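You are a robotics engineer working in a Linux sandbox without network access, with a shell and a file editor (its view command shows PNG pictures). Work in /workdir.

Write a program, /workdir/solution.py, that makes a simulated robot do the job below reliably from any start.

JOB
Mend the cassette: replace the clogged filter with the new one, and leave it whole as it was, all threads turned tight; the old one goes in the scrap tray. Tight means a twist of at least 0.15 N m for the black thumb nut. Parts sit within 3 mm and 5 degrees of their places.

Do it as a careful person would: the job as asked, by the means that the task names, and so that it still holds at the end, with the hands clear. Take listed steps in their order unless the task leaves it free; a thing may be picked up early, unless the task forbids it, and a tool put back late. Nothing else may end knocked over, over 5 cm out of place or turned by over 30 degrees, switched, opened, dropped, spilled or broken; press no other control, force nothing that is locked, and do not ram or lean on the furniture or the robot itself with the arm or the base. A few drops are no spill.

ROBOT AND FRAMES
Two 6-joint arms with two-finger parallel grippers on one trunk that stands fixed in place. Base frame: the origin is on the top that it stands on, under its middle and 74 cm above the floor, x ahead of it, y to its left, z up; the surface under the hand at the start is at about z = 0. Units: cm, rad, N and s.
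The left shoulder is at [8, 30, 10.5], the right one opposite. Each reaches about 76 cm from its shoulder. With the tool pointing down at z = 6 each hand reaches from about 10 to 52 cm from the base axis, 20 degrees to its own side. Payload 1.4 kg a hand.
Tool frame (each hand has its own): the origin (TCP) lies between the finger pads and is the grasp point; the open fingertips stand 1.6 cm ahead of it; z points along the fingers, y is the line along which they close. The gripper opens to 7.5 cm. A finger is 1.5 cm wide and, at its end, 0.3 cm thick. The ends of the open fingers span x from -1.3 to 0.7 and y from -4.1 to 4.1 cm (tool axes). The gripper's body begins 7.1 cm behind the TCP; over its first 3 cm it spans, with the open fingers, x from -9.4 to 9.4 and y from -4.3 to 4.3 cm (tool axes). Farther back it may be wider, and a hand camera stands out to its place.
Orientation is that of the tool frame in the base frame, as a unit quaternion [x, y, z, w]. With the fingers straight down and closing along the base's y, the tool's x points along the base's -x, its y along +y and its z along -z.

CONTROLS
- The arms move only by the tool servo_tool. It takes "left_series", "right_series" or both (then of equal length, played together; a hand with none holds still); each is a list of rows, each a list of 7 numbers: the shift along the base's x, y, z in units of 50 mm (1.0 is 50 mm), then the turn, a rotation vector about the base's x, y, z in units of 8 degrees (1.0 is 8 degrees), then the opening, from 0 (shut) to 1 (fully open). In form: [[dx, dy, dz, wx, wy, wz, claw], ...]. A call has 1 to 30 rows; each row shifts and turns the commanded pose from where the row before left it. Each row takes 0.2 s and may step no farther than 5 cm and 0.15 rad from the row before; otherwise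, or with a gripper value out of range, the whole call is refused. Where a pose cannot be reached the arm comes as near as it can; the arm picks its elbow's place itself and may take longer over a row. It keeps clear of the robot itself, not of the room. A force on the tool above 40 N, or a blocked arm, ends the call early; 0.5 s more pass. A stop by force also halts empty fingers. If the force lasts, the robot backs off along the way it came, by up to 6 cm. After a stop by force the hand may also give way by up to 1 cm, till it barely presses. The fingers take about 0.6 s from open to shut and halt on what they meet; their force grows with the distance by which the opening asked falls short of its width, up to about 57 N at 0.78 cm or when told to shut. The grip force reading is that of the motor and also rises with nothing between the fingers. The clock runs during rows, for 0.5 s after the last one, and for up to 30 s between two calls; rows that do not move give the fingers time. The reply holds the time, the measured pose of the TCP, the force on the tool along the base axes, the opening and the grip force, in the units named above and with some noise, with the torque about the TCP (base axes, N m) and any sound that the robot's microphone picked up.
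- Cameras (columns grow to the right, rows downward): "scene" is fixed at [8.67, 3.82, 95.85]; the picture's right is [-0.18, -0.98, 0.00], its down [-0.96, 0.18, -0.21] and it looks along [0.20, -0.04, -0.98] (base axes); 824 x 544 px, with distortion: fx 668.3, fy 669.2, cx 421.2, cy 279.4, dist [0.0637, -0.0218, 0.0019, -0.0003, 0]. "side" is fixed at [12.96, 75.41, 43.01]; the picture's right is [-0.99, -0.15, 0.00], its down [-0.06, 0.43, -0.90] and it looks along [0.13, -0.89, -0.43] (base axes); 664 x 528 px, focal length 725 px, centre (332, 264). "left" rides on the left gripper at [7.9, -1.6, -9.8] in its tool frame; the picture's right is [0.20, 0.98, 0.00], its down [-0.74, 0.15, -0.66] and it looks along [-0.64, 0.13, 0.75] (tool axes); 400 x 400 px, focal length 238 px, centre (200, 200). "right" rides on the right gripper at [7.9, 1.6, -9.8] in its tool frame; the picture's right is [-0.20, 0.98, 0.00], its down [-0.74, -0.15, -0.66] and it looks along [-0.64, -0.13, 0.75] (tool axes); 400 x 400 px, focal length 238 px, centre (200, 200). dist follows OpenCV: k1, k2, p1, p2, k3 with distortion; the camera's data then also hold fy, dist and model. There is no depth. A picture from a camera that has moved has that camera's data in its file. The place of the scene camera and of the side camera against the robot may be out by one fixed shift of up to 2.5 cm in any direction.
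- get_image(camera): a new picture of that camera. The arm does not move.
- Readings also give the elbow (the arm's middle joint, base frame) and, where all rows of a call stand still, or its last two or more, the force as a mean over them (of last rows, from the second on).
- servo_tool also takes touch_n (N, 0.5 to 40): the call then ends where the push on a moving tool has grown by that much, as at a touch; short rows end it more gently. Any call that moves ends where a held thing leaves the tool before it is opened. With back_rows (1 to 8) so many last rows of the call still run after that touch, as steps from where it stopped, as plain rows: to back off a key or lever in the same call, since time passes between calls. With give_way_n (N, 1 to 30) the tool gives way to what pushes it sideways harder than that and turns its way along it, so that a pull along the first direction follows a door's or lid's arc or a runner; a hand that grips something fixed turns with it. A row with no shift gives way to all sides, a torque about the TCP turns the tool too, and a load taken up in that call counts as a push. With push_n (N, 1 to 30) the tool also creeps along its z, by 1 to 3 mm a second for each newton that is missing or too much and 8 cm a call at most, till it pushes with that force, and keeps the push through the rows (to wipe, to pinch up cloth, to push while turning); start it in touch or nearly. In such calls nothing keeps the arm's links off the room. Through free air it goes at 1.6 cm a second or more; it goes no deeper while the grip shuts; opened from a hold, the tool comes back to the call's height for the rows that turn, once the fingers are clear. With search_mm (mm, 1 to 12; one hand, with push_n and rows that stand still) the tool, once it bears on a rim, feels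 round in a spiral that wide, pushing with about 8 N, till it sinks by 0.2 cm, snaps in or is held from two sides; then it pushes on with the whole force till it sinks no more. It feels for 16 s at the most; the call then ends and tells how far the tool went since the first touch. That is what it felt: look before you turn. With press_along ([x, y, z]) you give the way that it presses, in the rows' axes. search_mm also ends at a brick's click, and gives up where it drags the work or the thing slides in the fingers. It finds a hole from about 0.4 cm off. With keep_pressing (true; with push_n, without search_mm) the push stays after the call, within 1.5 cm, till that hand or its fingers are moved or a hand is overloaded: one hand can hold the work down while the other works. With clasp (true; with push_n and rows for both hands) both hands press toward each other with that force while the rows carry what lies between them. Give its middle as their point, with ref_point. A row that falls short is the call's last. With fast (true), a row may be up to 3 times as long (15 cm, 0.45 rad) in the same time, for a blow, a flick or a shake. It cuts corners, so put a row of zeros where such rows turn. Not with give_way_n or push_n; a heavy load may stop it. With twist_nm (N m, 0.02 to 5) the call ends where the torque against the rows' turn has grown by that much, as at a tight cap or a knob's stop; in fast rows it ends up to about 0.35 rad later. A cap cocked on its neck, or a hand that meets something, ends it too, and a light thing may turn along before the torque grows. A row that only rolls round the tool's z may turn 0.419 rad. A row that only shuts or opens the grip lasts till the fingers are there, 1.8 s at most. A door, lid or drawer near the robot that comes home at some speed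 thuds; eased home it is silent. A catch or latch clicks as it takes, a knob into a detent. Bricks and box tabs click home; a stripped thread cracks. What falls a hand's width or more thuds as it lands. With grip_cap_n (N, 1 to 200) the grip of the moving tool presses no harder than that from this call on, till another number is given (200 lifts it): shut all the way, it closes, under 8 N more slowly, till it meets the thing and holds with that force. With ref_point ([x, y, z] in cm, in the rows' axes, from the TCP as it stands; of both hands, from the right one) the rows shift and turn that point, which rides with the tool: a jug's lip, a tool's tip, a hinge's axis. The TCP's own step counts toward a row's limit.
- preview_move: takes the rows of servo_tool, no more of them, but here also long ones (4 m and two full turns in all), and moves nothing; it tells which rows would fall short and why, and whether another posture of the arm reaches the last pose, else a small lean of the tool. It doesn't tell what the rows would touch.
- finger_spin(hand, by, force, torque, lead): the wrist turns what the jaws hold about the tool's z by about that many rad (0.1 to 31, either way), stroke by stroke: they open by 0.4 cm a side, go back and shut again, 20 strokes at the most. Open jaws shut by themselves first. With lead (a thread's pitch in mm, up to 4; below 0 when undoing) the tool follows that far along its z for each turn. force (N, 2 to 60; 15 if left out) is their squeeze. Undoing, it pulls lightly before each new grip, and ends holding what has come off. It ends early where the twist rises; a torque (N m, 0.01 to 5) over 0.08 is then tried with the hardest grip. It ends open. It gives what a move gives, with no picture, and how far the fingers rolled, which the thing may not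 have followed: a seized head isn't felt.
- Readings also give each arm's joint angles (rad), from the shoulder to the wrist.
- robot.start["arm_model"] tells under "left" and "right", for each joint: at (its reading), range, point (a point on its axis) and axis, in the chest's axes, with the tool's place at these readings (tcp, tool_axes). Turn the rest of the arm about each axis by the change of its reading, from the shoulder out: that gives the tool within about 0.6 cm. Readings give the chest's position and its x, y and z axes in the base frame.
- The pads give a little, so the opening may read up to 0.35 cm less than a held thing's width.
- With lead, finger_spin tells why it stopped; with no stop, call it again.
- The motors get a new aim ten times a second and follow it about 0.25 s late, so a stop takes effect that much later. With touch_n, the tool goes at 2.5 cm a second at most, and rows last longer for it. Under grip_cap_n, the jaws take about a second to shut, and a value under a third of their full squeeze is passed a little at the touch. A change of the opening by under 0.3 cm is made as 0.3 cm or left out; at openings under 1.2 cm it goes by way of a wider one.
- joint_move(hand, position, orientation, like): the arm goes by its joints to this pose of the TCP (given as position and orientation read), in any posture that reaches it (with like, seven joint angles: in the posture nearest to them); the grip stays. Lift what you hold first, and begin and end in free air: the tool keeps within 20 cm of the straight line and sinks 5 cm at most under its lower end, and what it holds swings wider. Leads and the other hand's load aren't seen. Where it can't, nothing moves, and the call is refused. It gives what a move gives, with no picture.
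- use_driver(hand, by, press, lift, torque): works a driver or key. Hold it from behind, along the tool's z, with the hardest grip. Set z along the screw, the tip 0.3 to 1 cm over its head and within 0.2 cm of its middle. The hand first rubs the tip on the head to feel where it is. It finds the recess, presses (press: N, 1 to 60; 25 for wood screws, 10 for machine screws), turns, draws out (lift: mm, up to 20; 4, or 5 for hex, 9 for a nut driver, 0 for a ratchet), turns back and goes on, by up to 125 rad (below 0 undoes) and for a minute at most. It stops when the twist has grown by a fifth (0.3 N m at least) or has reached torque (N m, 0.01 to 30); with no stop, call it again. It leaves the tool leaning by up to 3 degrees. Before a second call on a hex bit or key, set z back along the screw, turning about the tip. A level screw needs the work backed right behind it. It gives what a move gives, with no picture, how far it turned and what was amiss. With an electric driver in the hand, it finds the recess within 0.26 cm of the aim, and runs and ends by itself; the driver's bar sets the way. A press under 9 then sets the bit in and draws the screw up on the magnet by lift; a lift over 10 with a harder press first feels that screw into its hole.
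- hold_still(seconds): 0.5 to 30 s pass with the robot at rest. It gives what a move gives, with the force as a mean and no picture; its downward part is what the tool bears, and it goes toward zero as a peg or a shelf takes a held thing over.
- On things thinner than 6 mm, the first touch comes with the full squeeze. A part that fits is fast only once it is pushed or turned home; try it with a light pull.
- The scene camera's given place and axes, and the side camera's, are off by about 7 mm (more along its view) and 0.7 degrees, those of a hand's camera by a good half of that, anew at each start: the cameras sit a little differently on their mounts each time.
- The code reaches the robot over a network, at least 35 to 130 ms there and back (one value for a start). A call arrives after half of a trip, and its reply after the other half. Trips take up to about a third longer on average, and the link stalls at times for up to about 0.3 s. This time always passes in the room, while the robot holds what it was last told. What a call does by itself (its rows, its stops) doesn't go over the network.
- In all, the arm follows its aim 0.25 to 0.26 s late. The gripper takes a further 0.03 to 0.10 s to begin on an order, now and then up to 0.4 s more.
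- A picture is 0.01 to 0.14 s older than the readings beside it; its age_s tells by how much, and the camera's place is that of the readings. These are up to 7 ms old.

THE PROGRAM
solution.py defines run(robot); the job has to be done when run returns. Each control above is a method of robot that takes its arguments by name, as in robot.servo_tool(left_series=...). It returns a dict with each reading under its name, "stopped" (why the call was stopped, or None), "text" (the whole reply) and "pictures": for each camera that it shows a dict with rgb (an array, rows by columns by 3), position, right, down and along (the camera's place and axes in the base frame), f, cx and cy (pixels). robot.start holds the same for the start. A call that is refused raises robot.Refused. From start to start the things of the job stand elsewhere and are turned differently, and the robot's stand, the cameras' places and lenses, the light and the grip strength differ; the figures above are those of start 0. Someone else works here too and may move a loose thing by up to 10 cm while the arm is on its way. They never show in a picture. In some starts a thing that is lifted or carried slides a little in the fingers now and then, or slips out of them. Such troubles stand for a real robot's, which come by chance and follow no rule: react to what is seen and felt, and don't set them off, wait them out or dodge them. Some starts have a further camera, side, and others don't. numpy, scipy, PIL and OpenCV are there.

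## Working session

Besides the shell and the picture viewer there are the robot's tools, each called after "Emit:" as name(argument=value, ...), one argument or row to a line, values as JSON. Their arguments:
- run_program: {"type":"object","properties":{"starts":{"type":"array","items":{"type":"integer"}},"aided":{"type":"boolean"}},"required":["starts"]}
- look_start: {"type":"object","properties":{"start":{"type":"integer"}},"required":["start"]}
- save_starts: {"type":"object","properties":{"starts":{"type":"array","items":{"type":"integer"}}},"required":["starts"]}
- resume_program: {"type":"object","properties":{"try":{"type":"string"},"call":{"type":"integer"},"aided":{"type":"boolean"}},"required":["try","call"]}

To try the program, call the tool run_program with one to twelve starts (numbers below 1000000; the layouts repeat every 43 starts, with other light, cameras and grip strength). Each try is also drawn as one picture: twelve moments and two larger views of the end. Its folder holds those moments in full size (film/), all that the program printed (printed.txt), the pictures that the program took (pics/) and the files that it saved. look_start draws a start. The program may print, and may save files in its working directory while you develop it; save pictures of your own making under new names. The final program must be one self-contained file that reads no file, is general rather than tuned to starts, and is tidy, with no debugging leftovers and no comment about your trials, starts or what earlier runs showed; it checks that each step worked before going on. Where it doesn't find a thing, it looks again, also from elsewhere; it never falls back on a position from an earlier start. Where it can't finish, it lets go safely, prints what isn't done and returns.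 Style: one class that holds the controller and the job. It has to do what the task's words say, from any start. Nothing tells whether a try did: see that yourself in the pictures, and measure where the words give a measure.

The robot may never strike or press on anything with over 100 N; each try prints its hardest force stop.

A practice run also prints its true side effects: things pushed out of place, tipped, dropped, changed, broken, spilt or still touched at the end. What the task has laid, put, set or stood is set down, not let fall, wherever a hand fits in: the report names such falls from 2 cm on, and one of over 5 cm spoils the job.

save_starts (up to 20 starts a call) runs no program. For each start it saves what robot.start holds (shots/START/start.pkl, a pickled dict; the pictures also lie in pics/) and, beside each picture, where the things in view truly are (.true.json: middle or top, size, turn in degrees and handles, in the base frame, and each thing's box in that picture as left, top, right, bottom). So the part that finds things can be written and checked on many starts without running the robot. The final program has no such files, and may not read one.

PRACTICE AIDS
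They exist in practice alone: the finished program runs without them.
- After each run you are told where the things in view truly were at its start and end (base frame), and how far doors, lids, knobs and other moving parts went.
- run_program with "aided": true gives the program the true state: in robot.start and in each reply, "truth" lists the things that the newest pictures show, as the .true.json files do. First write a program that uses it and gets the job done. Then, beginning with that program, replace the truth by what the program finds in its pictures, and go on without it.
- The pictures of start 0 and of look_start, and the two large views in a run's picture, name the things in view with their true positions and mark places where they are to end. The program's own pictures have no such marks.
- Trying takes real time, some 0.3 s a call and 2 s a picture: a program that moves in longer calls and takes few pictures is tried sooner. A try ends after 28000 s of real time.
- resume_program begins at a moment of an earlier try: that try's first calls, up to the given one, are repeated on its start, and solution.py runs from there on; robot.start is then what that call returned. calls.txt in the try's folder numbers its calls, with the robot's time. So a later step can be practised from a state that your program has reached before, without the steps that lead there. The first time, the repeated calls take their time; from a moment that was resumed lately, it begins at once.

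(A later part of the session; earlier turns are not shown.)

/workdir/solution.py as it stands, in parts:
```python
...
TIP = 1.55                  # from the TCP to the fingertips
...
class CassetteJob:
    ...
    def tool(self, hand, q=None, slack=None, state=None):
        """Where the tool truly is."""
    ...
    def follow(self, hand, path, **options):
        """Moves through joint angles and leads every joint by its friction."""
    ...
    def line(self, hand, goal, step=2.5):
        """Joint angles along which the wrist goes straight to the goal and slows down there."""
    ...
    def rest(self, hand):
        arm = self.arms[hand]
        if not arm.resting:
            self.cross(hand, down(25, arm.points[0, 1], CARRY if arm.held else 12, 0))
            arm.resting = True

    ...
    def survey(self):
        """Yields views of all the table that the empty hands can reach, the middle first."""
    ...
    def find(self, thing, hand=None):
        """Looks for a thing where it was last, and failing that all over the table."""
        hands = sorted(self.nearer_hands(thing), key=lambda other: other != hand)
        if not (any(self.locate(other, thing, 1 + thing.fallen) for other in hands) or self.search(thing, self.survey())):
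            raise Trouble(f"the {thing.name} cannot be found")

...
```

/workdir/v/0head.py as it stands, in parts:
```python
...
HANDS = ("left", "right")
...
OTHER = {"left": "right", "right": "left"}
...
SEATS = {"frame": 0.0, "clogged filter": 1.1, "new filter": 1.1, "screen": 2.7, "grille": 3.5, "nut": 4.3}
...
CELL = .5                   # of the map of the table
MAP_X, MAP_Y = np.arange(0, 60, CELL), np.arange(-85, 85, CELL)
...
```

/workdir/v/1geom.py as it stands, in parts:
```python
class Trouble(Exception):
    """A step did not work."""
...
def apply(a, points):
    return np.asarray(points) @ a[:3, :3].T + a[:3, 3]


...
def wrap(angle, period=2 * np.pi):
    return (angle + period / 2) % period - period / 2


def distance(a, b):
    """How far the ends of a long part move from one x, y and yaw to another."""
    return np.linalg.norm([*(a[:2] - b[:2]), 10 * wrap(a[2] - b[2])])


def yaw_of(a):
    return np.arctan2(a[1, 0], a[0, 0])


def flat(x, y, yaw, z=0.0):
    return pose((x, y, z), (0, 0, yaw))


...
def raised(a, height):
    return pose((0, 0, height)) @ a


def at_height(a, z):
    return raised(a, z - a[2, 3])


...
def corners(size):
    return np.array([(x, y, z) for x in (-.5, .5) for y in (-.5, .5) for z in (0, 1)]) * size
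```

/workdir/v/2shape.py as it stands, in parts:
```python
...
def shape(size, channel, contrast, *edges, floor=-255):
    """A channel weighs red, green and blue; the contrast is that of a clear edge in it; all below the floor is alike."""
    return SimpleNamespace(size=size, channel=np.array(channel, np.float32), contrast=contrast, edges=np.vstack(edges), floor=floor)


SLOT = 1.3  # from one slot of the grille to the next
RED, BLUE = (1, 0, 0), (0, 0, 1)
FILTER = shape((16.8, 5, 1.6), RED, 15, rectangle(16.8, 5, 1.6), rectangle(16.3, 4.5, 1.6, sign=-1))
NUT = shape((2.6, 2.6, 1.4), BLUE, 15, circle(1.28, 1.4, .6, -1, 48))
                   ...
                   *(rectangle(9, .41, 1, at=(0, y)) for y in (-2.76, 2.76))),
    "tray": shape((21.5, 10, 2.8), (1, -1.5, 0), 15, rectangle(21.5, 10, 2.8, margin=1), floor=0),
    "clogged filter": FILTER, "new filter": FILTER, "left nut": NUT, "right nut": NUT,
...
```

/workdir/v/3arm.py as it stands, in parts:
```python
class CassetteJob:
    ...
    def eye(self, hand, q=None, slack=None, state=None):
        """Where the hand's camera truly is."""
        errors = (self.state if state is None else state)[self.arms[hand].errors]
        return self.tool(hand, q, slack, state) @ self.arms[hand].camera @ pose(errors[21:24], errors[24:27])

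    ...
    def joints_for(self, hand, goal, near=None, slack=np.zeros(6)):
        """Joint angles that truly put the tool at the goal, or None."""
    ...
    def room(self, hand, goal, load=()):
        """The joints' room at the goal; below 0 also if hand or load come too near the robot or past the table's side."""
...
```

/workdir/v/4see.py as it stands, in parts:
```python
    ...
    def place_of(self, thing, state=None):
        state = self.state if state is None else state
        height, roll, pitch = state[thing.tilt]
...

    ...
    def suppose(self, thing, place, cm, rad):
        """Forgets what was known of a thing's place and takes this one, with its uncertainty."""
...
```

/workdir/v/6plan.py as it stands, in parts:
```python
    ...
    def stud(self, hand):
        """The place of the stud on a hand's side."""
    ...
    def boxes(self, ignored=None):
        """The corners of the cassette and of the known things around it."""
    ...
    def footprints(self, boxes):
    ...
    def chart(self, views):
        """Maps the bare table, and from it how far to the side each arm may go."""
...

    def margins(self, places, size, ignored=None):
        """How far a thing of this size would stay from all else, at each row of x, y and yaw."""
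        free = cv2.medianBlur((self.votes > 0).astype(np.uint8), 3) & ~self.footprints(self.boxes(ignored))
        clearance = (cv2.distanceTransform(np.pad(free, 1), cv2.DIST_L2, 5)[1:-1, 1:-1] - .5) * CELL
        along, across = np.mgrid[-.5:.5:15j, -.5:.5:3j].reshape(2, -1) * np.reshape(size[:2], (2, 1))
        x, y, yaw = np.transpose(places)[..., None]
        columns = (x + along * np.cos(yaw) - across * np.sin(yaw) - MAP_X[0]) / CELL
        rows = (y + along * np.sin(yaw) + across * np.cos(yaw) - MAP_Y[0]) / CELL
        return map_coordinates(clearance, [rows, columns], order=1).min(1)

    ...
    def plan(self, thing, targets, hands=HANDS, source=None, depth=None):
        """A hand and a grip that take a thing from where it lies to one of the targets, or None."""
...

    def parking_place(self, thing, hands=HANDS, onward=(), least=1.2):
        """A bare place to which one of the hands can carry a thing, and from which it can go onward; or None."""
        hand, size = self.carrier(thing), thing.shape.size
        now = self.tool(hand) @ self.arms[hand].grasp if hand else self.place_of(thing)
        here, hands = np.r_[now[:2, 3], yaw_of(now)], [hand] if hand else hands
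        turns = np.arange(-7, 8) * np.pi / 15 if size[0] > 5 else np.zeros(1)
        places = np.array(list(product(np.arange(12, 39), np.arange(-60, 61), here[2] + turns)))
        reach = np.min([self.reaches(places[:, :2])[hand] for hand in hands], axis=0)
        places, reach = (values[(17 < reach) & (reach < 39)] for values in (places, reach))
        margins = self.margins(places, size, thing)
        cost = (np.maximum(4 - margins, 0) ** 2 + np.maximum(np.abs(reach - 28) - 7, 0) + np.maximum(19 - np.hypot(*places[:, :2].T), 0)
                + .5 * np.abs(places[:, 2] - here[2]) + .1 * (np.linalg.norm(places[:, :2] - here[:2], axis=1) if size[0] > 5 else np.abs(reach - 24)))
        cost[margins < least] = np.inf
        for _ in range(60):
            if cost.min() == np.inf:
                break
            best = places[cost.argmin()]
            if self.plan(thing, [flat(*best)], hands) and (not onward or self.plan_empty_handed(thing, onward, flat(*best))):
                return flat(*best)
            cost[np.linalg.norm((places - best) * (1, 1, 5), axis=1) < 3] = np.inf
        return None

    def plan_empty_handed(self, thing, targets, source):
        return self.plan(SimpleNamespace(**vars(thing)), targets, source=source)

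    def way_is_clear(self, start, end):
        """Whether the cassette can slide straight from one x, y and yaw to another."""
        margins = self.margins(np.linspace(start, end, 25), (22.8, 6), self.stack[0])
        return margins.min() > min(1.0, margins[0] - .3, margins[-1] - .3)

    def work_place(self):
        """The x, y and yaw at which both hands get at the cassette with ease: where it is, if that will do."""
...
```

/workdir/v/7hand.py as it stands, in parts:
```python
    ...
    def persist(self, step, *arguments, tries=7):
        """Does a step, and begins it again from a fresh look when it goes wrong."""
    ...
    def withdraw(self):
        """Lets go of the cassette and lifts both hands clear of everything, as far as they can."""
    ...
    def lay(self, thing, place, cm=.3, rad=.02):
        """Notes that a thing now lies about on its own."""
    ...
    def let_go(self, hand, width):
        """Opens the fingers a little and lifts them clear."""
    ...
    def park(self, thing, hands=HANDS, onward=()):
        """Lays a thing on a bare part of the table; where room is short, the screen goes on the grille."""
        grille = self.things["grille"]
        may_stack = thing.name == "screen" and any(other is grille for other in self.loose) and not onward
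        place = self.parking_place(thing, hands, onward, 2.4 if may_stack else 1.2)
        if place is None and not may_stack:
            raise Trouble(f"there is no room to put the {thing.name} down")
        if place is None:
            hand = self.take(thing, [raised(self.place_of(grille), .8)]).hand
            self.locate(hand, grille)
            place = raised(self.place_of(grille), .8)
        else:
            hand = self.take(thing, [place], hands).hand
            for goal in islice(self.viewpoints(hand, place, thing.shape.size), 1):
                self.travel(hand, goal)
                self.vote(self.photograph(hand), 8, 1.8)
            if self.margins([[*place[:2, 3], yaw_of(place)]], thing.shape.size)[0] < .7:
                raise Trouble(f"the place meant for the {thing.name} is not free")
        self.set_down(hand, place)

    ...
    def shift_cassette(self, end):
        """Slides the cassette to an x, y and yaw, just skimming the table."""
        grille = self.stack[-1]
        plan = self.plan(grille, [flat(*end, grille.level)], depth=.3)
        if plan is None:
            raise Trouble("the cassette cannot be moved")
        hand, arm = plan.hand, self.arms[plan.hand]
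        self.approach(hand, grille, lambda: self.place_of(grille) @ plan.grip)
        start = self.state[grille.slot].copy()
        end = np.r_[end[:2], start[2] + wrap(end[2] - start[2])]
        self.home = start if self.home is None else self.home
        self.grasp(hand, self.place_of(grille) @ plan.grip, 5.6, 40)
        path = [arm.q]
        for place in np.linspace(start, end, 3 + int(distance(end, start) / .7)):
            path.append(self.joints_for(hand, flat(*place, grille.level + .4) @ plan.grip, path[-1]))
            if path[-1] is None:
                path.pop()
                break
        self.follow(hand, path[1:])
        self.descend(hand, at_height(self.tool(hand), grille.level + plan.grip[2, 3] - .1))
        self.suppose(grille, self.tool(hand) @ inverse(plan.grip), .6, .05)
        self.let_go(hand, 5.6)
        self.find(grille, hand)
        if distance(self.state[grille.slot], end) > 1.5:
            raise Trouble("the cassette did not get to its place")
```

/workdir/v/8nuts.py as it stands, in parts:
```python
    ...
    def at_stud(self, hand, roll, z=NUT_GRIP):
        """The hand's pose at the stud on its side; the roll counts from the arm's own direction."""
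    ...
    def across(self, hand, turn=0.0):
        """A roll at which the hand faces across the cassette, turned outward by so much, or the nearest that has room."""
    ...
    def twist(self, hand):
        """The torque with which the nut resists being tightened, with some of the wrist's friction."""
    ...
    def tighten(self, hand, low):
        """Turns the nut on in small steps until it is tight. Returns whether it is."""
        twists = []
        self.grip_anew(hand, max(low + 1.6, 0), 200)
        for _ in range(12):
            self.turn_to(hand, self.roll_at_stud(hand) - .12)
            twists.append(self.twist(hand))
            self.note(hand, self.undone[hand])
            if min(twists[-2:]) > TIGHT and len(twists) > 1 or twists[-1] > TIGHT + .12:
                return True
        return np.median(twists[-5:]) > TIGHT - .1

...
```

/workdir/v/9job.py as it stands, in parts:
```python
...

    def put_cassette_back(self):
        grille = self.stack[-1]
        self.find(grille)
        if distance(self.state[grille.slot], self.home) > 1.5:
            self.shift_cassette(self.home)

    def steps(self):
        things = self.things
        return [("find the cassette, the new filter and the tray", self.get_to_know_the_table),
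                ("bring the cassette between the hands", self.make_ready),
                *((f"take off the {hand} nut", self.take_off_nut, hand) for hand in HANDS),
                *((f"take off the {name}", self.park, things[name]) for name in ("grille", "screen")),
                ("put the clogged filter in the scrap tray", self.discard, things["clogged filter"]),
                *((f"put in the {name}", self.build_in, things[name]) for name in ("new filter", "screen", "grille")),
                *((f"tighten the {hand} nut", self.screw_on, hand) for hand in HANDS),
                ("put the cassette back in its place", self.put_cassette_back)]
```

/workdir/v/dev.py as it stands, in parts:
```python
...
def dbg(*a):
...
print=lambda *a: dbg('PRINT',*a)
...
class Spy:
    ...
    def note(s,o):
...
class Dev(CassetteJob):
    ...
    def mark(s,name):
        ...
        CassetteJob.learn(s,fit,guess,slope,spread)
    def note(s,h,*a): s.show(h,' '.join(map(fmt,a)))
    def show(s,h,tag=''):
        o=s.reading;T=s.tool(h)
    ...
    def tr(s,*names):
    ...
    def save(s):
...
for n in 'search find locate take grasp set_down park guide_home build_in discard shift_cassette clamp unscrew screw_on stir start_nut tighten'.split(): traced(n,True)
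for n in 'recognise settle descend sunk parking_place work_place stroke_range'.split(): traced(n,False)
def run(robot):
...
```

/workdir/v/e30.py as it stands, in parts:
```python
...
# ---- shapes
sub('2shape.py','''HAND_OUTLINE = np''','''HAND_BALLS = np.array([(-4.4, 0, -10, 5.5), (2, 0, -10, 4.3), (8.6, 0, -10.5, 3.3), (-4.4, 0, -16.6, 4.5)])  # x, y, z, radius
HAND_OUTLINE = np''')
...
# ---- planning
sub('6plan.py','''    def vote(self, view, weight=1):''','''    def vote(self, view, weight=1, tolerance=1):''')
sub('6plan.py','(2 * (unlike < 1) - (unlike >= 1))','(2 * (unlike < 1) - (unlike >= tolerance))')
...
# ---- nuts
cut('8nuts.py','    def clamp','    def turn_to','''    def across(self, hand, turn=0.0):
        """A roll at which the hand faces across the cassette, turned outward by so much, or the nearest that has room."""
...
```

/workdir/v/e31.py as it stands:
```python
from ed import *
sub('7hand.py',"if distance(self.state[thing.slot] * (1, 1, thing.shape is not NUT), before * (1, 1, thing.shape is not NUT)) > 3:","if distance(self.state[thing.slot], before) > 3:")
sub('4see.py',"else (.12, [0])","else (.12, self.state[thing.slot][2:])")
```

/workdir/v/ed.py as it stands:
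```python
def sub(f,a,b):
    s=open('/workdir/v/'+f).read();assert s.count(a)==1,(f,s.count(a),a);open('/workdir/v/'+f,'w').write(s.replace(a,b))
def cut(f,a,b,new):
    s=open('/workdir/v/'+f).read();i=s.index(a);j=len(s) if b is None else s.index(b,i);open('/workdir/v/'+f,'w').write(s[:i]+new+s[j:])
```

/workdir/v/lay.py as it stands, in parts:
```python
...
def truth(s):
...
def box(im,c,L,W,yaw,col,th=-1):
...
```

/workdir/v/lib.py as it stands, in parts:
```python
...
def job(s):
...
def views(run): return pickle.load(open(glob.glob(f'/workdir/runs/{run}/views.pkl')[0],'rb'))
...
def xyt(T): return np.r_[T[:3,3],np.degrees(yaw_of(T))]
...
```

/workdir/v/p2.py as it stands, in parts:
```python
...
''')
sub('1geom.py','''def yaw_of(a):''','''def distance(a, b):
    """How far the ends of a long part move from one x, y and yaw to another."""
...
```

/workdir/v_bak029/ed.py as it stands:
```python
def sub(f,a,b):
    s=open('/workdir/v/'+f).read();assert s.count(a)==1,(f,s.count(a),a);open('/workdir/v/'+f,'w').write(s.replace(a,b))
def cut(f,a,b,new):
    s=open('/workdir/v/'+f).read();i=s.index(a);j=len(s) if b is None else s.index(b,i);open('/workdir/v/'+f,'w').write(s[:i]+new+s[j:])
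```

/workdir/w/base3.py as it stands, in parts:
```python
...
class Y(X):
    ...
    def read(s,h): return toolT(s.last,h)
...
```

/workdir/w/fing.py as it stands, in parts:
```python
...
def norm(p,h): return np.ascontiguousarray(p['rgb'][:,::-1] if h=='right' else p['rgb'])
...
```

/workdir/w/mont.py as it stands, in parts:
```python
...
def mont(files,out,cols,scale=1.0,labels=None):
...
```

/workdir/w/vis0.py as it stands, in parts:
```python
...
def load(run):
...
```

```bash
cd /workdir/v && python3 - <<'E'
import pickle,numpy as np
R=pickle.load(open('t23.pkl','rb'))
for s in sorted({r[0] for r in R}):
    print(s,[' '.join('%d:%.2f/%.2f%s'%(r[1],r[3][k][1],r[3][k][2],'' if r[3][k][0] else '!') for r in sorted([r for r in R if r[0]==s and r[2]=='tray'],key=lambda r:-r[3][k][2])[:3]) for k in(0,2)])
E
cat > e32.py <<'E'
from ed import *
sub('2shape.py','(1, -1.5, 0), 15','(1, -1.6, 0), 15')
sub('2shape.py','RED, BLUE = (1, 0, 0), (0, 0, 1)','RED, GREEN, BLUE = np.eye(3)')
sub('2shape.py','FILTER = shape((16.8, 5, 1.6), RED,','FILTER = shape((16.8, 5, 1.6), GREEN,')
E
python3 e32.py
cat > t15.py <<'E'
from t12 import *
import lay
def setup(s):
    x=job(s);T=truth(s);x.votes[:]=0
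    x.votes[np.ix_((MAP_Y>(-43 if s!=23 else -75)),(MAP_X<44))]=1
    if s==23: x.arms['right'].bound=72;T['scrap tray']=dict(centre=[34.5,-57.5,1],yaw=60,size=[10,21.5,2.8])
    X,Y=np.meshgrid(MAP_X,MAP_Y);x.votes[np.hypot(X,Y)<6.5]=0
    for y in(30,-30): x.votes[(abs(X-6)<4)&(abs(Y-y)<10)]=0
    for n,t in T.items():
        if n=='nuts' or n in('carbon pad','dust screen','grille','clogged filter','cassette frame','new filter','scrap tray'): continue
        x.votes[x.footprints([apply(flat(*t['centre'][:2],np.radians(t['yaw'])),corners(t['size']))])>0]=0
    for n,tn in(('grille','grille'),('new filter','new filter'),('tray','scrap tray')):
        if tn not in T: print('missing',s,tn);continue
        t=T[tn];x.suppose(x.things[n],flat(*t['centre'][:2],np.radians(t['yaw']+(90 if n=='tray' else 0))),.1,.01)
        if n!='grille': x.loose.append(x.things[n])
    return x
def draw(x,im,box,col,th=-1):
    P=cv2.convexHull(np.rint(np.c_[box[:,0]/CELL,(box[:,1]+85)/CELL]).astype('i'))
    cv2.fillConvexPoly(im,P,col) if th<0 else cv2.polylines(im,[P],True,col,th)
def gr(r): return 'NONE' if r is None else '%s%.0f/%.0f'%(r.hand[0],abs(r.grip[0,3]),100*np.arccos(min(1,-r.grip[2,2])))
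def one(s):
    t0=time.time();x=setup(s);th=x.things;g=th['grille'];im=np.dstack([(x.votes>0)*90]*3).astype('u1');o=[]
    for b,c in zip(x.boxes(),[(0,255,0),(0,120,255)][:len(x.loose)]+[(150,150,150)]): draw(x,im,b,c)
    try:
        h0=x.state[g.slot].copy();w=x.work_place();d=np.linalg.norm(w[:2]-h0[:2])
        o.append('mv %.0f to %s'%(d,(w*[1,1,57.3]).round())+(' '+gr(x.plan(g,[flat(*w,3.5)],depth=.3)) if d else ''))
        x.state[g.slot]=w;draw(x,im,x.boxes()[-1],(255,255,255));r=[]
        for h in HANDS:
            k=OTHER[h];x.arms[k].q=x.joints_for(k,x.at_stud(k,x.across(k,.5)));x.arms[k].clamping=True
            a=x.across(h);rolls=np.arange(-2.1,2.11,.1);ok=np.array([x.room(h,x.at_stud(h,q))>.05 for q in rolls]+[False]);i=np.abs(rolls-a).argmin();lo=hi=i
            while ok[lo-1]: lo-=1
            while ok[hi+1]: hi+=1
            r.append('%.1f'%(rolls[hi]-rolls[lo]));x.arms[k].clamping=False
        o.append('str '+'/'.join(r))
        for h in HANDS:
            n=th[h+' nut'];n.level=4.3;x.suppose(n,flat(*x.stud(h),0),.1,.1);p=x.parking_place(n,[h]);x.lay(n,p);draw(x,im,x.boxes()[-2],(0,0,255))
        P={}
        for n in('grille','screen'):
            t=th[n];x.state[x.stack[-2].slot]=w;p=x.parking_place(t,least=2.4 if n=='screen' else 1.2)
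            if p is None: p=raised(x.place_of(g),.8);o.append('STACK')
            o.append('%s %.1f %s'%(n[0],x.margins([[*p[:2,3],yaw_of(p)]],t.shape.size)[0],gr(x.plan(t,[p]))));x.stack.pop();x.lay(t,p);draw(x,im,x.boxes()[-2],(255,200,0))
        for n,tg in(('clogged filter',[raised(x.place_of(th['tray']),.4)@flat(0,0,a) for a in(0,np.pi)]),('new filter',[flat(*w,1.1)@flat(0,0,a) for a in(0,np.pi)])):
            t=th[n];p=x.plan(t,tg);o.append(n[:3]+' '+(gr(p) if p else 'via %s'%fmt(x.parking_place(t,onward=tg))))
            if n[0]=='c': x.state[x.stack[0].slot]=w;x.stack.pop()
        for n in('screen','grille'): o.append(n[0]+' '+gr(x.plan(th[n],[flat(*w,SEATS[n])])))
    except Trouble as e: o.append(str(e))
    return '%d %.0fs '%(s,time.time()-t0)+' | '.join(o),im.transpose(1,0,2)[::-1,::-1][15:,70:300 if s==23 else 270].copy()
def fmt(p): return None if p is None else xyt(p)[[0,1,3]].round()
if __name__=='__main__':
    from multiprocessing import Pool
    R=Pool(2).map(one,range(43) if len(sys.argv)<2 else list(map(int,sys.argv[1:])))
    print('\n'.join(r[0] for r in R));mont([r[1] for r in R],'m0.png',7,1,list(range(43)))
E
OMP_NUM_THREADS=1 python3 t15.py
```

```text
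1 ['13:1.00/0.74 14:1.00/0.73 8:1.00/0.71', '14:1.00/0.73 13:0.98/0.71 12:0.91/0.71']
2 ['26:1.00/1.00 22:1.00/0.88 21:1.00/0.86', '22:1.00/0.88 21:1.00/0.86 20:0.97/0.85']
3 ['20:1.00/0.87 21:1.00/0.81 19:0.95/0.78', '19:0.94/0.74 26:0.90/0.70 20:0.87/0.62']
5 ['18:0.96/0.79 0:0.94/0.79 26:0.93/0.74', '18:0.99/0.84 27:1.00/0.80 3:1.00/0.79']
7 ['29:0.94/0.83 28:0.96/0.81 0:1.00/0.58!', '28:0.96/0.81 29:0.92/0.78 25:1.00/0.56']
12 ['26:0.99/0.98 12:1.00/0.96 11:1.00/0.91', '26:0.98/0.96 11:0.99/0.88 1:1.00/0.82']
16 ['27:0.96/0.91 12:1.00/0.90 11:0.97/0.86', '27:0.96/0.89 12:0.99/0.88 11:0.97/0.85']
19 ['28:1.00/0.77 13:1.00/0.77 26:1.00/0.76', '28:1.00/0.77 26:1.00/0.76 13:0.97/0.71']
23 ['29:0.94/0.75! 5:0.93/0.72! 10:0.84/0.56!', '21:0.47/0.12! 12:0.32/0.03! 20:0.26/0.03!']
26 ['11:1.00/0.90 18:1.00/0.83 10:1.00/0.79', '11:0.98/0.85 18:1.00/0.83 26:0.95/0.77']
29 ['25:1.00/0.97 12:1.00/0.92 11:0.99/0.91', '11:0.94/0.80 25:0.92/0.78 13:1.00/0.76']
39 ['28:1.00/0.92 0:1.00/0.58! 29:0.85/0.52', '28:0.80/0.53 8:0.85/0.43! 29:0.70/0.33']
missing 19 scrap tray
0 1s mv 0 to [  27.    0. -112.] | str 4.2/4.2 | g 3.0 r0/0 | s 2.7 r0/0 | clo r0/0 | new l0/0 | s r0/0 | g r0/0
1 3s mv 10 to [  27.    1. -111.] l0/10 | str 4.2/4.2 | g 2.7 r0/0 | STACK | s -0.2 r0/0 | clo r0/0 | new l0/0 | s r0/0 | g r0/0
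2 1s mv 0 to [ 23.  -5. -82.] | str 4.2/4.2 | g 3.8 l0/0 | s 3.0 l0/0 | clo r0/0 | new l0/0 | s l0/0 | g l0/0
3 1s mv 2 to [  26.   -3. -111.] r0/0 | str 4.2/4.2 | g 3.0 r0/0 | STACK | s -0.2 r0/0 | clo r0/0 | new l0/0 | s r0/0 | g r0/0
4 1s mv 7 to [  28.    2. -111.] l0/0 | str 4.2/4.2 | g 3.6 l0/0 | s 2.5 r0/0 | clo r0/0 | new l0/10 | s r0/0 | g l0/0
5 1s mv 5 to [ 24.  -1. -71.] l0/0 | str 4.2/4.2 | g 4.0 r0/0 | s 2.6 r0/0 | clo l0/0 | new l0/0 | s r0/0 | g r0/0
6 1s mv 10 to [ 29.   2. -88.] l0/0 | str 4.2/4.2 | g 3.7 l0/0 | s 2.6 l0/0 | clo r0/0 | new l2/0 | s l0/0 | g l0/0
7 6s mv 8 to [ 34.  -3. -88.] r0/10 | str 4.2/4.2 | STACK | g -0.2 r0/0 | STACK | s -0.2 r0/0 | clo r0/0 | new r0/0 | s r0/0 | g r0/0
8 1s mv 16 to [  25.   10. -106.] l0/0 | str 4.2/4.2 | g 3.3 l0/0 | s 3.0 l0/0 | clo r0/10 | new l0/0 | s l0/0 | g l0/0
9 1s mv 0 to [  24.   -1. -111.] r0/0 | str 4.2/4.2 | g 3.3 r0/0 | s 2.6 r0/0 | clo r0/0 | new l0/0 | s r0/0 | g r0/0
10 1s mv 5 to [ 28.   2. -94.] r0/0 | str 4.2/4.2 | g 3.9 l0/0 | STACK | s -0.2 l0/0 | clo r0/0 | new l0/0 | s l0/0 | g l0/0
11 1s mv 0 to [ 24.  -1. -77.] | str 4.2/4.2 | g 3.1 r0/0 | s 3.0 l0/0 | clo r0/0 | new l0/0 | s l0/0 | g r0/0
12 1s mv 8 to [ 24.   2. -71.] l0/0 | str 4.2/4.2 | g 3.9 l0/0 | s 3.6 r0/0 | clo r0/0 | new l2/0 | s r0/0 | g l0/0
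13 1s mv 8 to [ 28.   2. -83.] l0/0 | str 4.2/4.2 | g 3.2 l0/0 | s 3.5 r0/0 | clo r0/0 | new l0/0 | s r0/0 | g l0/0
14 1s mv 2 to [  27.    1. -111.] r0/0 | str 4.2/4.2 | g 4.1 l0/0 | STACK | s -0.2 l0/0 | clo r0/0 | new l0/0 | s l0/0 | g l0/0
15 2s mv 9 to [ 26.  -4. -71.] r0/10 | str 4.2/4.2 | g 3.3 l0/0 | s 2.4 l0/0 | clo r0/0 | new l0/0 | s l0/0 | g l0/0
16 1s mv 9 to [ 24.   4. -94.] l0/0 | str 4.2/4.2 | g 3.2 l0/0 | STACK | s -0.2 l0/0 | clo r0/0 | new l0/0 | s l0/0 | g l0/0
17 2s mv 2 to [  21.   -4. -106.] r0/0 | str 2.7/4.2 | g 3.0 l0/0 | STACK | s -0.2 l0/0 | clo r0/0 | new l0/0 | s l0/0 | g l0/0
18 1s mv 0 to [ 28.  -1. -69.] | str 4.2/4.2 | g 3.4 l0/0 | s 3.1 l0/0 | clo r0/0 | new r5/25 | s l0/0 | g l0/0
19 3s mv 16 to [  29.   -2. -106.] r0/0 | str 4.2/4.2 | g 3.8 r0/0 | s 2.6 r0/0 | clo via None | new l0/0 | s r0/0 | g r0/0
20 1s mv 5 to [  24.   -5. -106.] r0/0 | str 4.2/4.2 | g 2.4 r0/0 | s 2.7 r0/0 | clo r0/0 | new l0/0 | s r0/0 | g r0/0
21 1s mv 6 to [ 24.   9. -88.] l0/0 | str 4.2/4.2 | g 2.1 l0/0 | s 2.8 r0/10 | clo r0/0 | new l0/0 | s r0/10 | g l0/0
22 1s mv 5 to [ 28.  -2. -71.] r0/0 | str 4.2/4.2 | g 3.9 r0/0 | s 2.8 l0/0 | clo r0/0 | new l0/0 | s l0/0 | g r0/0
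23 1s mv 18 to [ 27. -10. -71.] r0/0 | str 4.2/4.2 | g 4.0 r0/0 | s 3.3 r0/0 | clo r0/0 | new r0/0 | s r0/0 | g r0/0
24 1s mv 6 to [  33.    5. -111.] l0/0 | str 4.2/4.2 | g 2.6 l0/0 | s 2.6 l0/0 | clo r0/10 | new l0/0 | s l0/0 | g l0/0
25 1s mv 4 to [ 27.  -3. -71.] r0/0 | str 4.2/4.2 | g 4.0 l0/0 | s 3.2 r0/0 | clo r0/0 | new l2/0 | s r0/0 | g l0/0
26 6s mv 20 to [ 24.  -7. -94.] l0/10 | str 4.2/4.2 | g 3.8 r0/0 | s 3.3 l0/0 | clo via None | new l0/0 | s l0/0 | g r0/0
27 1s mv 12 to [  28.   -2. -106.] r0/0 | str 4.2/4.2 | g 2.1 r0/0 | s 2.5 r0/0 | clo r0/0 | new l0/0 | s r0/0 | g r0/0
28 1s mv 5 to [ 24.   0. -71.] l0/0 | str 4.2/4.2 | g 3.3 l0/0 | s 3.0 r0/0 | clo r0/0 | new l0/0 | s r0/0 | g l0/0
29 2s mv 10 to [  28.    2. -111.] l0/0 | str 4.2/4.2 | g 3.0 r0/0 | STACK | s -0.2 r0/0 | clo r0/0 | new l0/0 | s r0/0 | g r0/0
30 1s mv 5 to [ 24.  -9. -94.] r0/0 | str 4.2/4.2 | g 3.6 l0/10 | s 2.8 r0/0 | clo r0/0 | new r0/0 | s r0/0 | g l0/10
31 1s mv 2 to [ 25.   4. -65.] l0/0 | str 4.2/4.2 | g 3.6 r0/0 | s 2.8 l0/0 | clo r0/0 | new l0/0 | s l0/0 | g r0/0
32 1s mv 1 to [  24.   -4. -111.] r0/0 | str 4.2/4.2 | g 4.4 l0/0 | s 3.0 r0/0 | clo r0/0 | new l0/0 | s r0/0 | g l0/0
33 2s mv 0 to [ 29.  -2. -97.] | str 4.2/4.2 | g 2.8 r0/0 | STACK | s -0.2 r0/0 | clo r0/0 | new l0/0 | s r0/0 | g r0/0
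34 2s mv 10 to [  28.    2. -111.] l0/0 | str 4.2/4.2 | g 2.8 l0/0 | STACK | s -0.2 l0/0 | clo r0/0 | new l0/0 | s l0/0 | g l0/0
35 1s mv 2 to [  27.   -1. -111.] r0/0 | str 4.2/4.2 | g 3.4 r0/0 | s 2.4 r0/0 | clo r0/0 | new l0/0 | s r0/0 | g r0/0
36 1s mv 10 to [  28.   -2. -106.] r0/0 | str 4.2/4.2 | g 3.4 r0/0 | s 2.7 l0/0 | clo r0/0 | new l0/0 | s l0/0 | g r0/0
37 5s mv 0 to [  28.   -5. -108.] | str 4.2/4.2 | STACK | g -0.2 r0/0 | STACK | s -0.2 r0/0 | clo r0/0 | new l0/0 | s r0/0 | g r0/0
38 1s mv 6 to [ 23.   5. -94.] l0/0 | str 4.2/4.2 | g 2.7 l0/0 | s 3.0 r0/0 | clo r0/0 | new l0/0 | s r0/0 | g l0/0
39 1s mv 9 to [  28.   -2. -106.] r0/0 | str 4.2/4.2 | g 3.8 r0/0 | s 2.9 r0/0 | clo r0/0 | new l0/0 | s r0/0 | g r0/0
40 1s mv 6 to [ 28.  -2. -71.] r0/0 | str 4.2/4.2 | g 2.8 l0/0 | STACK | s -0.2 l0/0 | clo r0/0 | new l0/0 | s l0/0 | g l0/0
41 1s mv 12 to [  28.   -2. -106.] r0/0 | str 4.2/4.2 | g 4.0 l0/0 | STACK | s -0.2 l0/0 | clo r0/0 | new r0/10 | s l0/0 | g l0/0
42 1s mv 4 to [ 24.  -5. -71.] r0/0 | str 4.2/4.2 | g 2.5 l0/0 | s 2.5 l0/0 | clo r0/0 | new l0/0 | s l0/0 | g l0/0
```

```bash
cd /workdir/v && cat > t24.py <<'E'
from t15 import *
R=[one(s) for s in (7,37,26,21,24,17)]
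mont([cv2.resize(r[1],None,fx=2.2,fy=2.2,interpolation=0) for r in R],'m0.png',3,1,[7,37,26,21,24,17])
for s in (7,26,39): print(s,truth(s)['scrap tray'])
E
python3 t24.py; grep -h "tray" ../runs/029_start19/dbg.txt | head -3; python3 - <<'E'
import pickle
V=pickle.load(open('/workdir/runs/029_start19/views.pkl','rb'));print(V[-1]['truth'].get('scrap tray'))
E
```

```text
missing 26 scrap tray
7 {'name': 'scrap tray', 'centre': [36.2, -29.6, 1.4], 'size': [10.0, 21.5, 2.8], 'yaw': -129.0, 'tilt': 0, 'foot_top_z': [0.0, 2.8]}
search tray .. @ 71 106.10
 locate right tray @ 71 106.10
  recognise view tray -> None
{'name': 'scrap tray', 'centre': [23.6, -22.6, 1.4], 'size': [10.0, 21.5, 2.8], 'yaw': -157.0, 'tilt': 0, 'foot_top_z': [0.0, 2.8]}Traceback (most recent call last):
  File "/workdir/v/t24.py", line 4, in <module>
    for s in (7,26,39): print(s,truth(s)['scrap tray'])
                                ~~~~~~~~^^^^^^^^^^^^^^
KeyError: 'scrap tray'
```

View /workdir/v/m0.png

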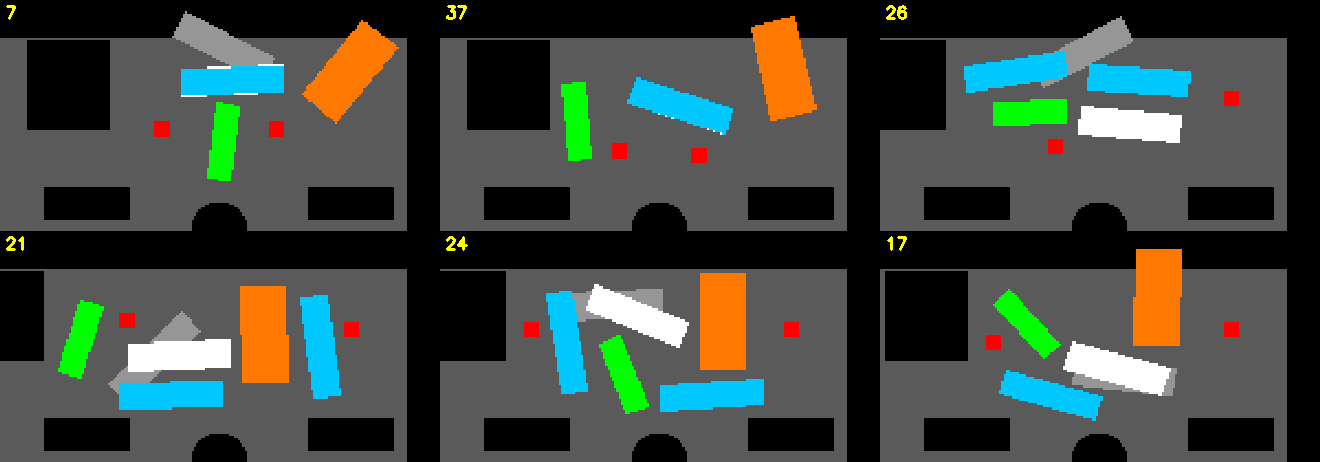

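```bash
cd /workdir/v && cat > e33.py <<'E'
from ed import *
sub('6plan.py','''    def margins(self, places, size, ignored=None):
        """How far a thing of this size would stay from all else, at each row of x, y and yaw."""
        free = cv2.medianBlur((self.votes > 0).astype(np.uint8), 3) & ~self.footprints(self.boxes(ignored))''',
'''    def margins(self, places, size, ignored=None, kept=()):
        """How far a thing of this size would stay from all else and from the boxes kept free, at each row of x, y and yaw."""
        free = cv2.medianBlur((self.votes > 0).astype(np.uint8), 3) & ~self.footprints([*self.boxes(ignored), *kept])''')
sub('6plan.py','''least=1.2):
        """A bare place to which one of the hands can carry a thing, and from which it can go onward; or None."""
''','''least=1.2, kept=()):
        """A bare place to which one of the hands can carry a thing, and from which it can go onward; or None."""
''')
sub('6plan.py','margins = self.margins(places, size, thing)','margins = self.margins(places, size, thing, kept)')
sub('6plan.py','''    def plan_empty_handed''','''    def room_for_layers(self):
        """The boxes that the grille and the screen are going to take up on the table."""
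        layer, kept = self.stack[-1], []
        for _ in range(2):
            place = self.parking_place(layer, kept=kept)
            kept += [] if place is None else [apply(place, corners(layer.shape.size))]
        return kept

    def plan_empty_handed''')
sub('7hand.py','place = self.parking_place(thing, hands, onward, 2.4 if may_stack else 1.2)','kept = self.room_for_layers() if thing.shape is NUT else ()\n        place = self.parking_place(thing, hands, onward, 2.4 if may_stack else 1.2, kept)')
sub('t15.py','p=x.parking_place(n,[h])','p=x.parking_place(n,[h],kept=x.room_for_layers())')
sub('t15.py',"    if s==23:","    if s==19: T['scrap tray']=dict(centre=[23.6,-22.6,1],yaw=-157)\n    if s==26: T['scrap tray']=views('029_start26')[-1]['truth']['scrap tray']\n    if s==23:")
sub('t15.py',"if p is None: p=raised","if p is None and n=='grille': raise Trouble('NO ROOM')\n            if p is None: p=raised")
E
python3 e33.py; OMP_NUM_THREADS=1 python3 t15.py | grep -E "STACK|NONE|via|ROOM|cannot|g [01]\.|^(7|37|19|26) "
```

```text
3 3s mv 2 to [  26.   -3. -111.] r0/0 | str 4.2/4.2 | g 3.4 r0/0 | STACK | s -0.2 r0/0 | clo r0/0 | new l0/0 | s r0/0 | g r0/0
7 2s mv 8 to [ 34.  -3. -88.] r0/10 | str 4.2/4.2 | g 3.9 r4/10 | s 3.1 r0/0 | clo r0/0 | new r0/0 | s r0/0 | g r4/10
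19 12s mv 19 to [  30.    3. -111.] r0/0 | str 4.2/4.2 | g 2.8 r0/0 | STACK | s -0.2 r0/0 | clo r0/0 | new l0/0 | s r0/0 | g r0/0
26 1s mv 16 to [ 28.  -7. -88.] l0/10 | str 4.2/4.2 | g 3.6 l0/10 | s 3.8 r6/10 | clo r0/0 | new l0/0 | s r6/10 | g l0/10
27 2s mv 12 to [  28.   -2. -106.] r0/0 | str 4.2/4.2 | g 3.6 r0/0 | STACK | s -0.2 r0/0 | clo r0/0 | new l0/0 | s r0/0 | g r0/0
33 4s mv 0 to [ 29.  -2. -97.] | str 4.2/4.2 | g 4.0 r0/0 | STACK | s -0.2 r0/0 | clo r0/0 | new l0/0 | s r0/0 | g r0/0
37 7s mv 0 to [  28.   -5. -108.] | str 4.2/4.2 | g 3.8 r0/0 | STACK | s -0.2 r0/0 | clo r0/0 | new l0/0 | s r0/0 | g r0/0
```

View /workdir/v/m0.png

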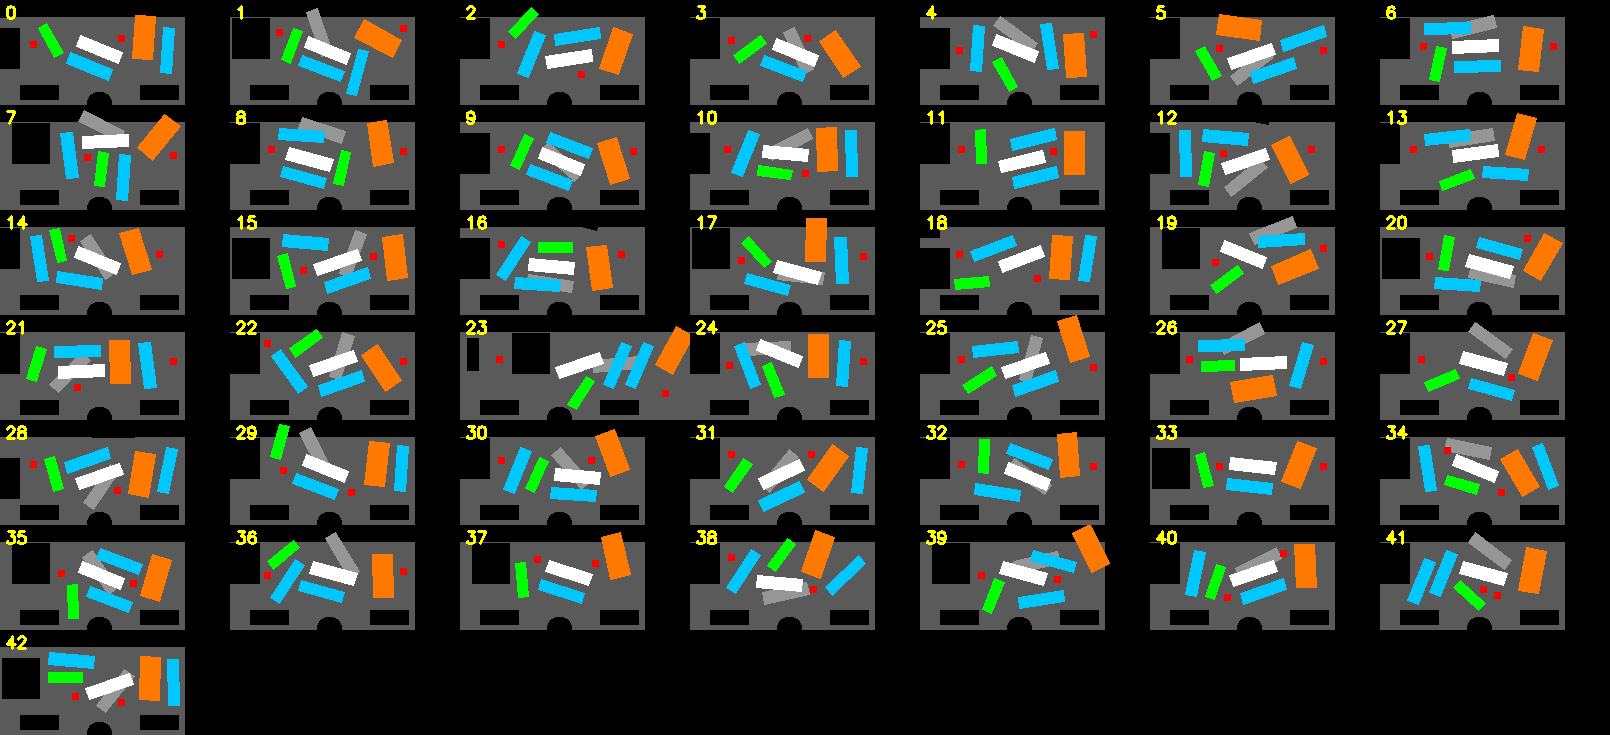

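```bash
cd /workdir/v && cat > e34.py <<'E'
from ed import *
s=open('8nuts.py').read().replace("            self.note(hand, self.undone[hand])\n","");open('8nuts.py','w').write(s)
sub('6plan.py','''        margins = self.margins(np.linspace(start, end, 25), (22.8, 6), self.stack[0])''','''        margins = self.margins(between(start, end, 25), (22.8, 6), self.stack[0])''')
sub('1geom.py','''def yaw_of''','''def between(a, b, steps):
    """Rows of x, y and yaw that lead straight from one such row to another."""
    return np.linspace(a, (*b[:2], a[2] + wrap(b[2] - a[2])), steps)


def yaw_of''')
sub('7hand.py','''        end = np.r_[end[:2], start[2] + wrap(end[2] - start[2])]
''','')
sub('7hand.py','in np.linspace(start, end, 3 + int','in between(start, end, 3 + int')
cut('9job.py','    def put_cassette_back','    def steps','''    def put_cassette_back(self):
        grille = self.stack[-1]
        self.find(grille)
        if distance(self.state[grille.slot], self.home) > 1.5:
            if not self.way_is_clear(self.state[grille.slot], self.home):
                self.chart(list(self.survey()))
                raise Trouble("the way back is not clear")
            self.shift_cassette(self.home)

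    def stand_back(self):
        """Sets down what is still in the hands and takes them out of the way."""
        self.withdraw()
        for hand, arm in self.arms.items():
            with suppress(Trouble, self.robot.Refused):
                if arm.held:
                    self.persist(self.park, arm.held, tries=3)
            with suppress(Trouble, self.robot.Refused):
                if arm.held:
                    self.rest(hand)
                    self.follow(hand, self.line(hand, at_height(self.tool(hand), TIP), .4), touch_n=15)
                    self.let_go(hand, arm.held.shape.size[1])
                    arm.resting = False
        for hand in HANDS:
            with suppress(Trouble, self.robot.Refused):
                self.rest(hand)

''')
s=open('9job.py').read().rstrip('\n')+'''

    def do(self):
        steps = self.steps()
        try:
            while steps:
                self.persist(*steps[0][1:])
                print(f"Done: {steps.pop(0)[0]}.")
        except (Trouble, self.robot.Refused) as trouble:
            print(f"Giving up: {trouble}. Not done: {'; '.join(step[0] for step in steps)}.")
        self.stand_back()


def run(robot):
    CassetteJob(robot).do()
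''';open('9job.py','w').write(s)
sub('dev.py',"    def note(s,h,*a): s.show(h,' '.join(map(fmt,a)))\n","    def twist(s,h):\n        if s.undone[h]<6: s.show(h,fmt(s.undone[h]))\n        return CassetteJob.twist(s,h)\n")
sub('dev.py',"'recognise settle descend sunk","'came_along in_tray recognise settle descend sunk")
E
python3 e34.py; cat > x11.py <<'E'
RESUME=None
def exp(x):
    for name,step,*a in x.steps():
        x.persist(step,*a);x.tr('frame','screen','grille','nut','filter');x.mark(name);x.save()
    x.stand_back()
    dbg('ALL DONE')
E
./mk.sh x11.py; python3 -m pyflakes ../solution.py 2>&1 | head
```

```text
python3.13: No module named pyflakes
```

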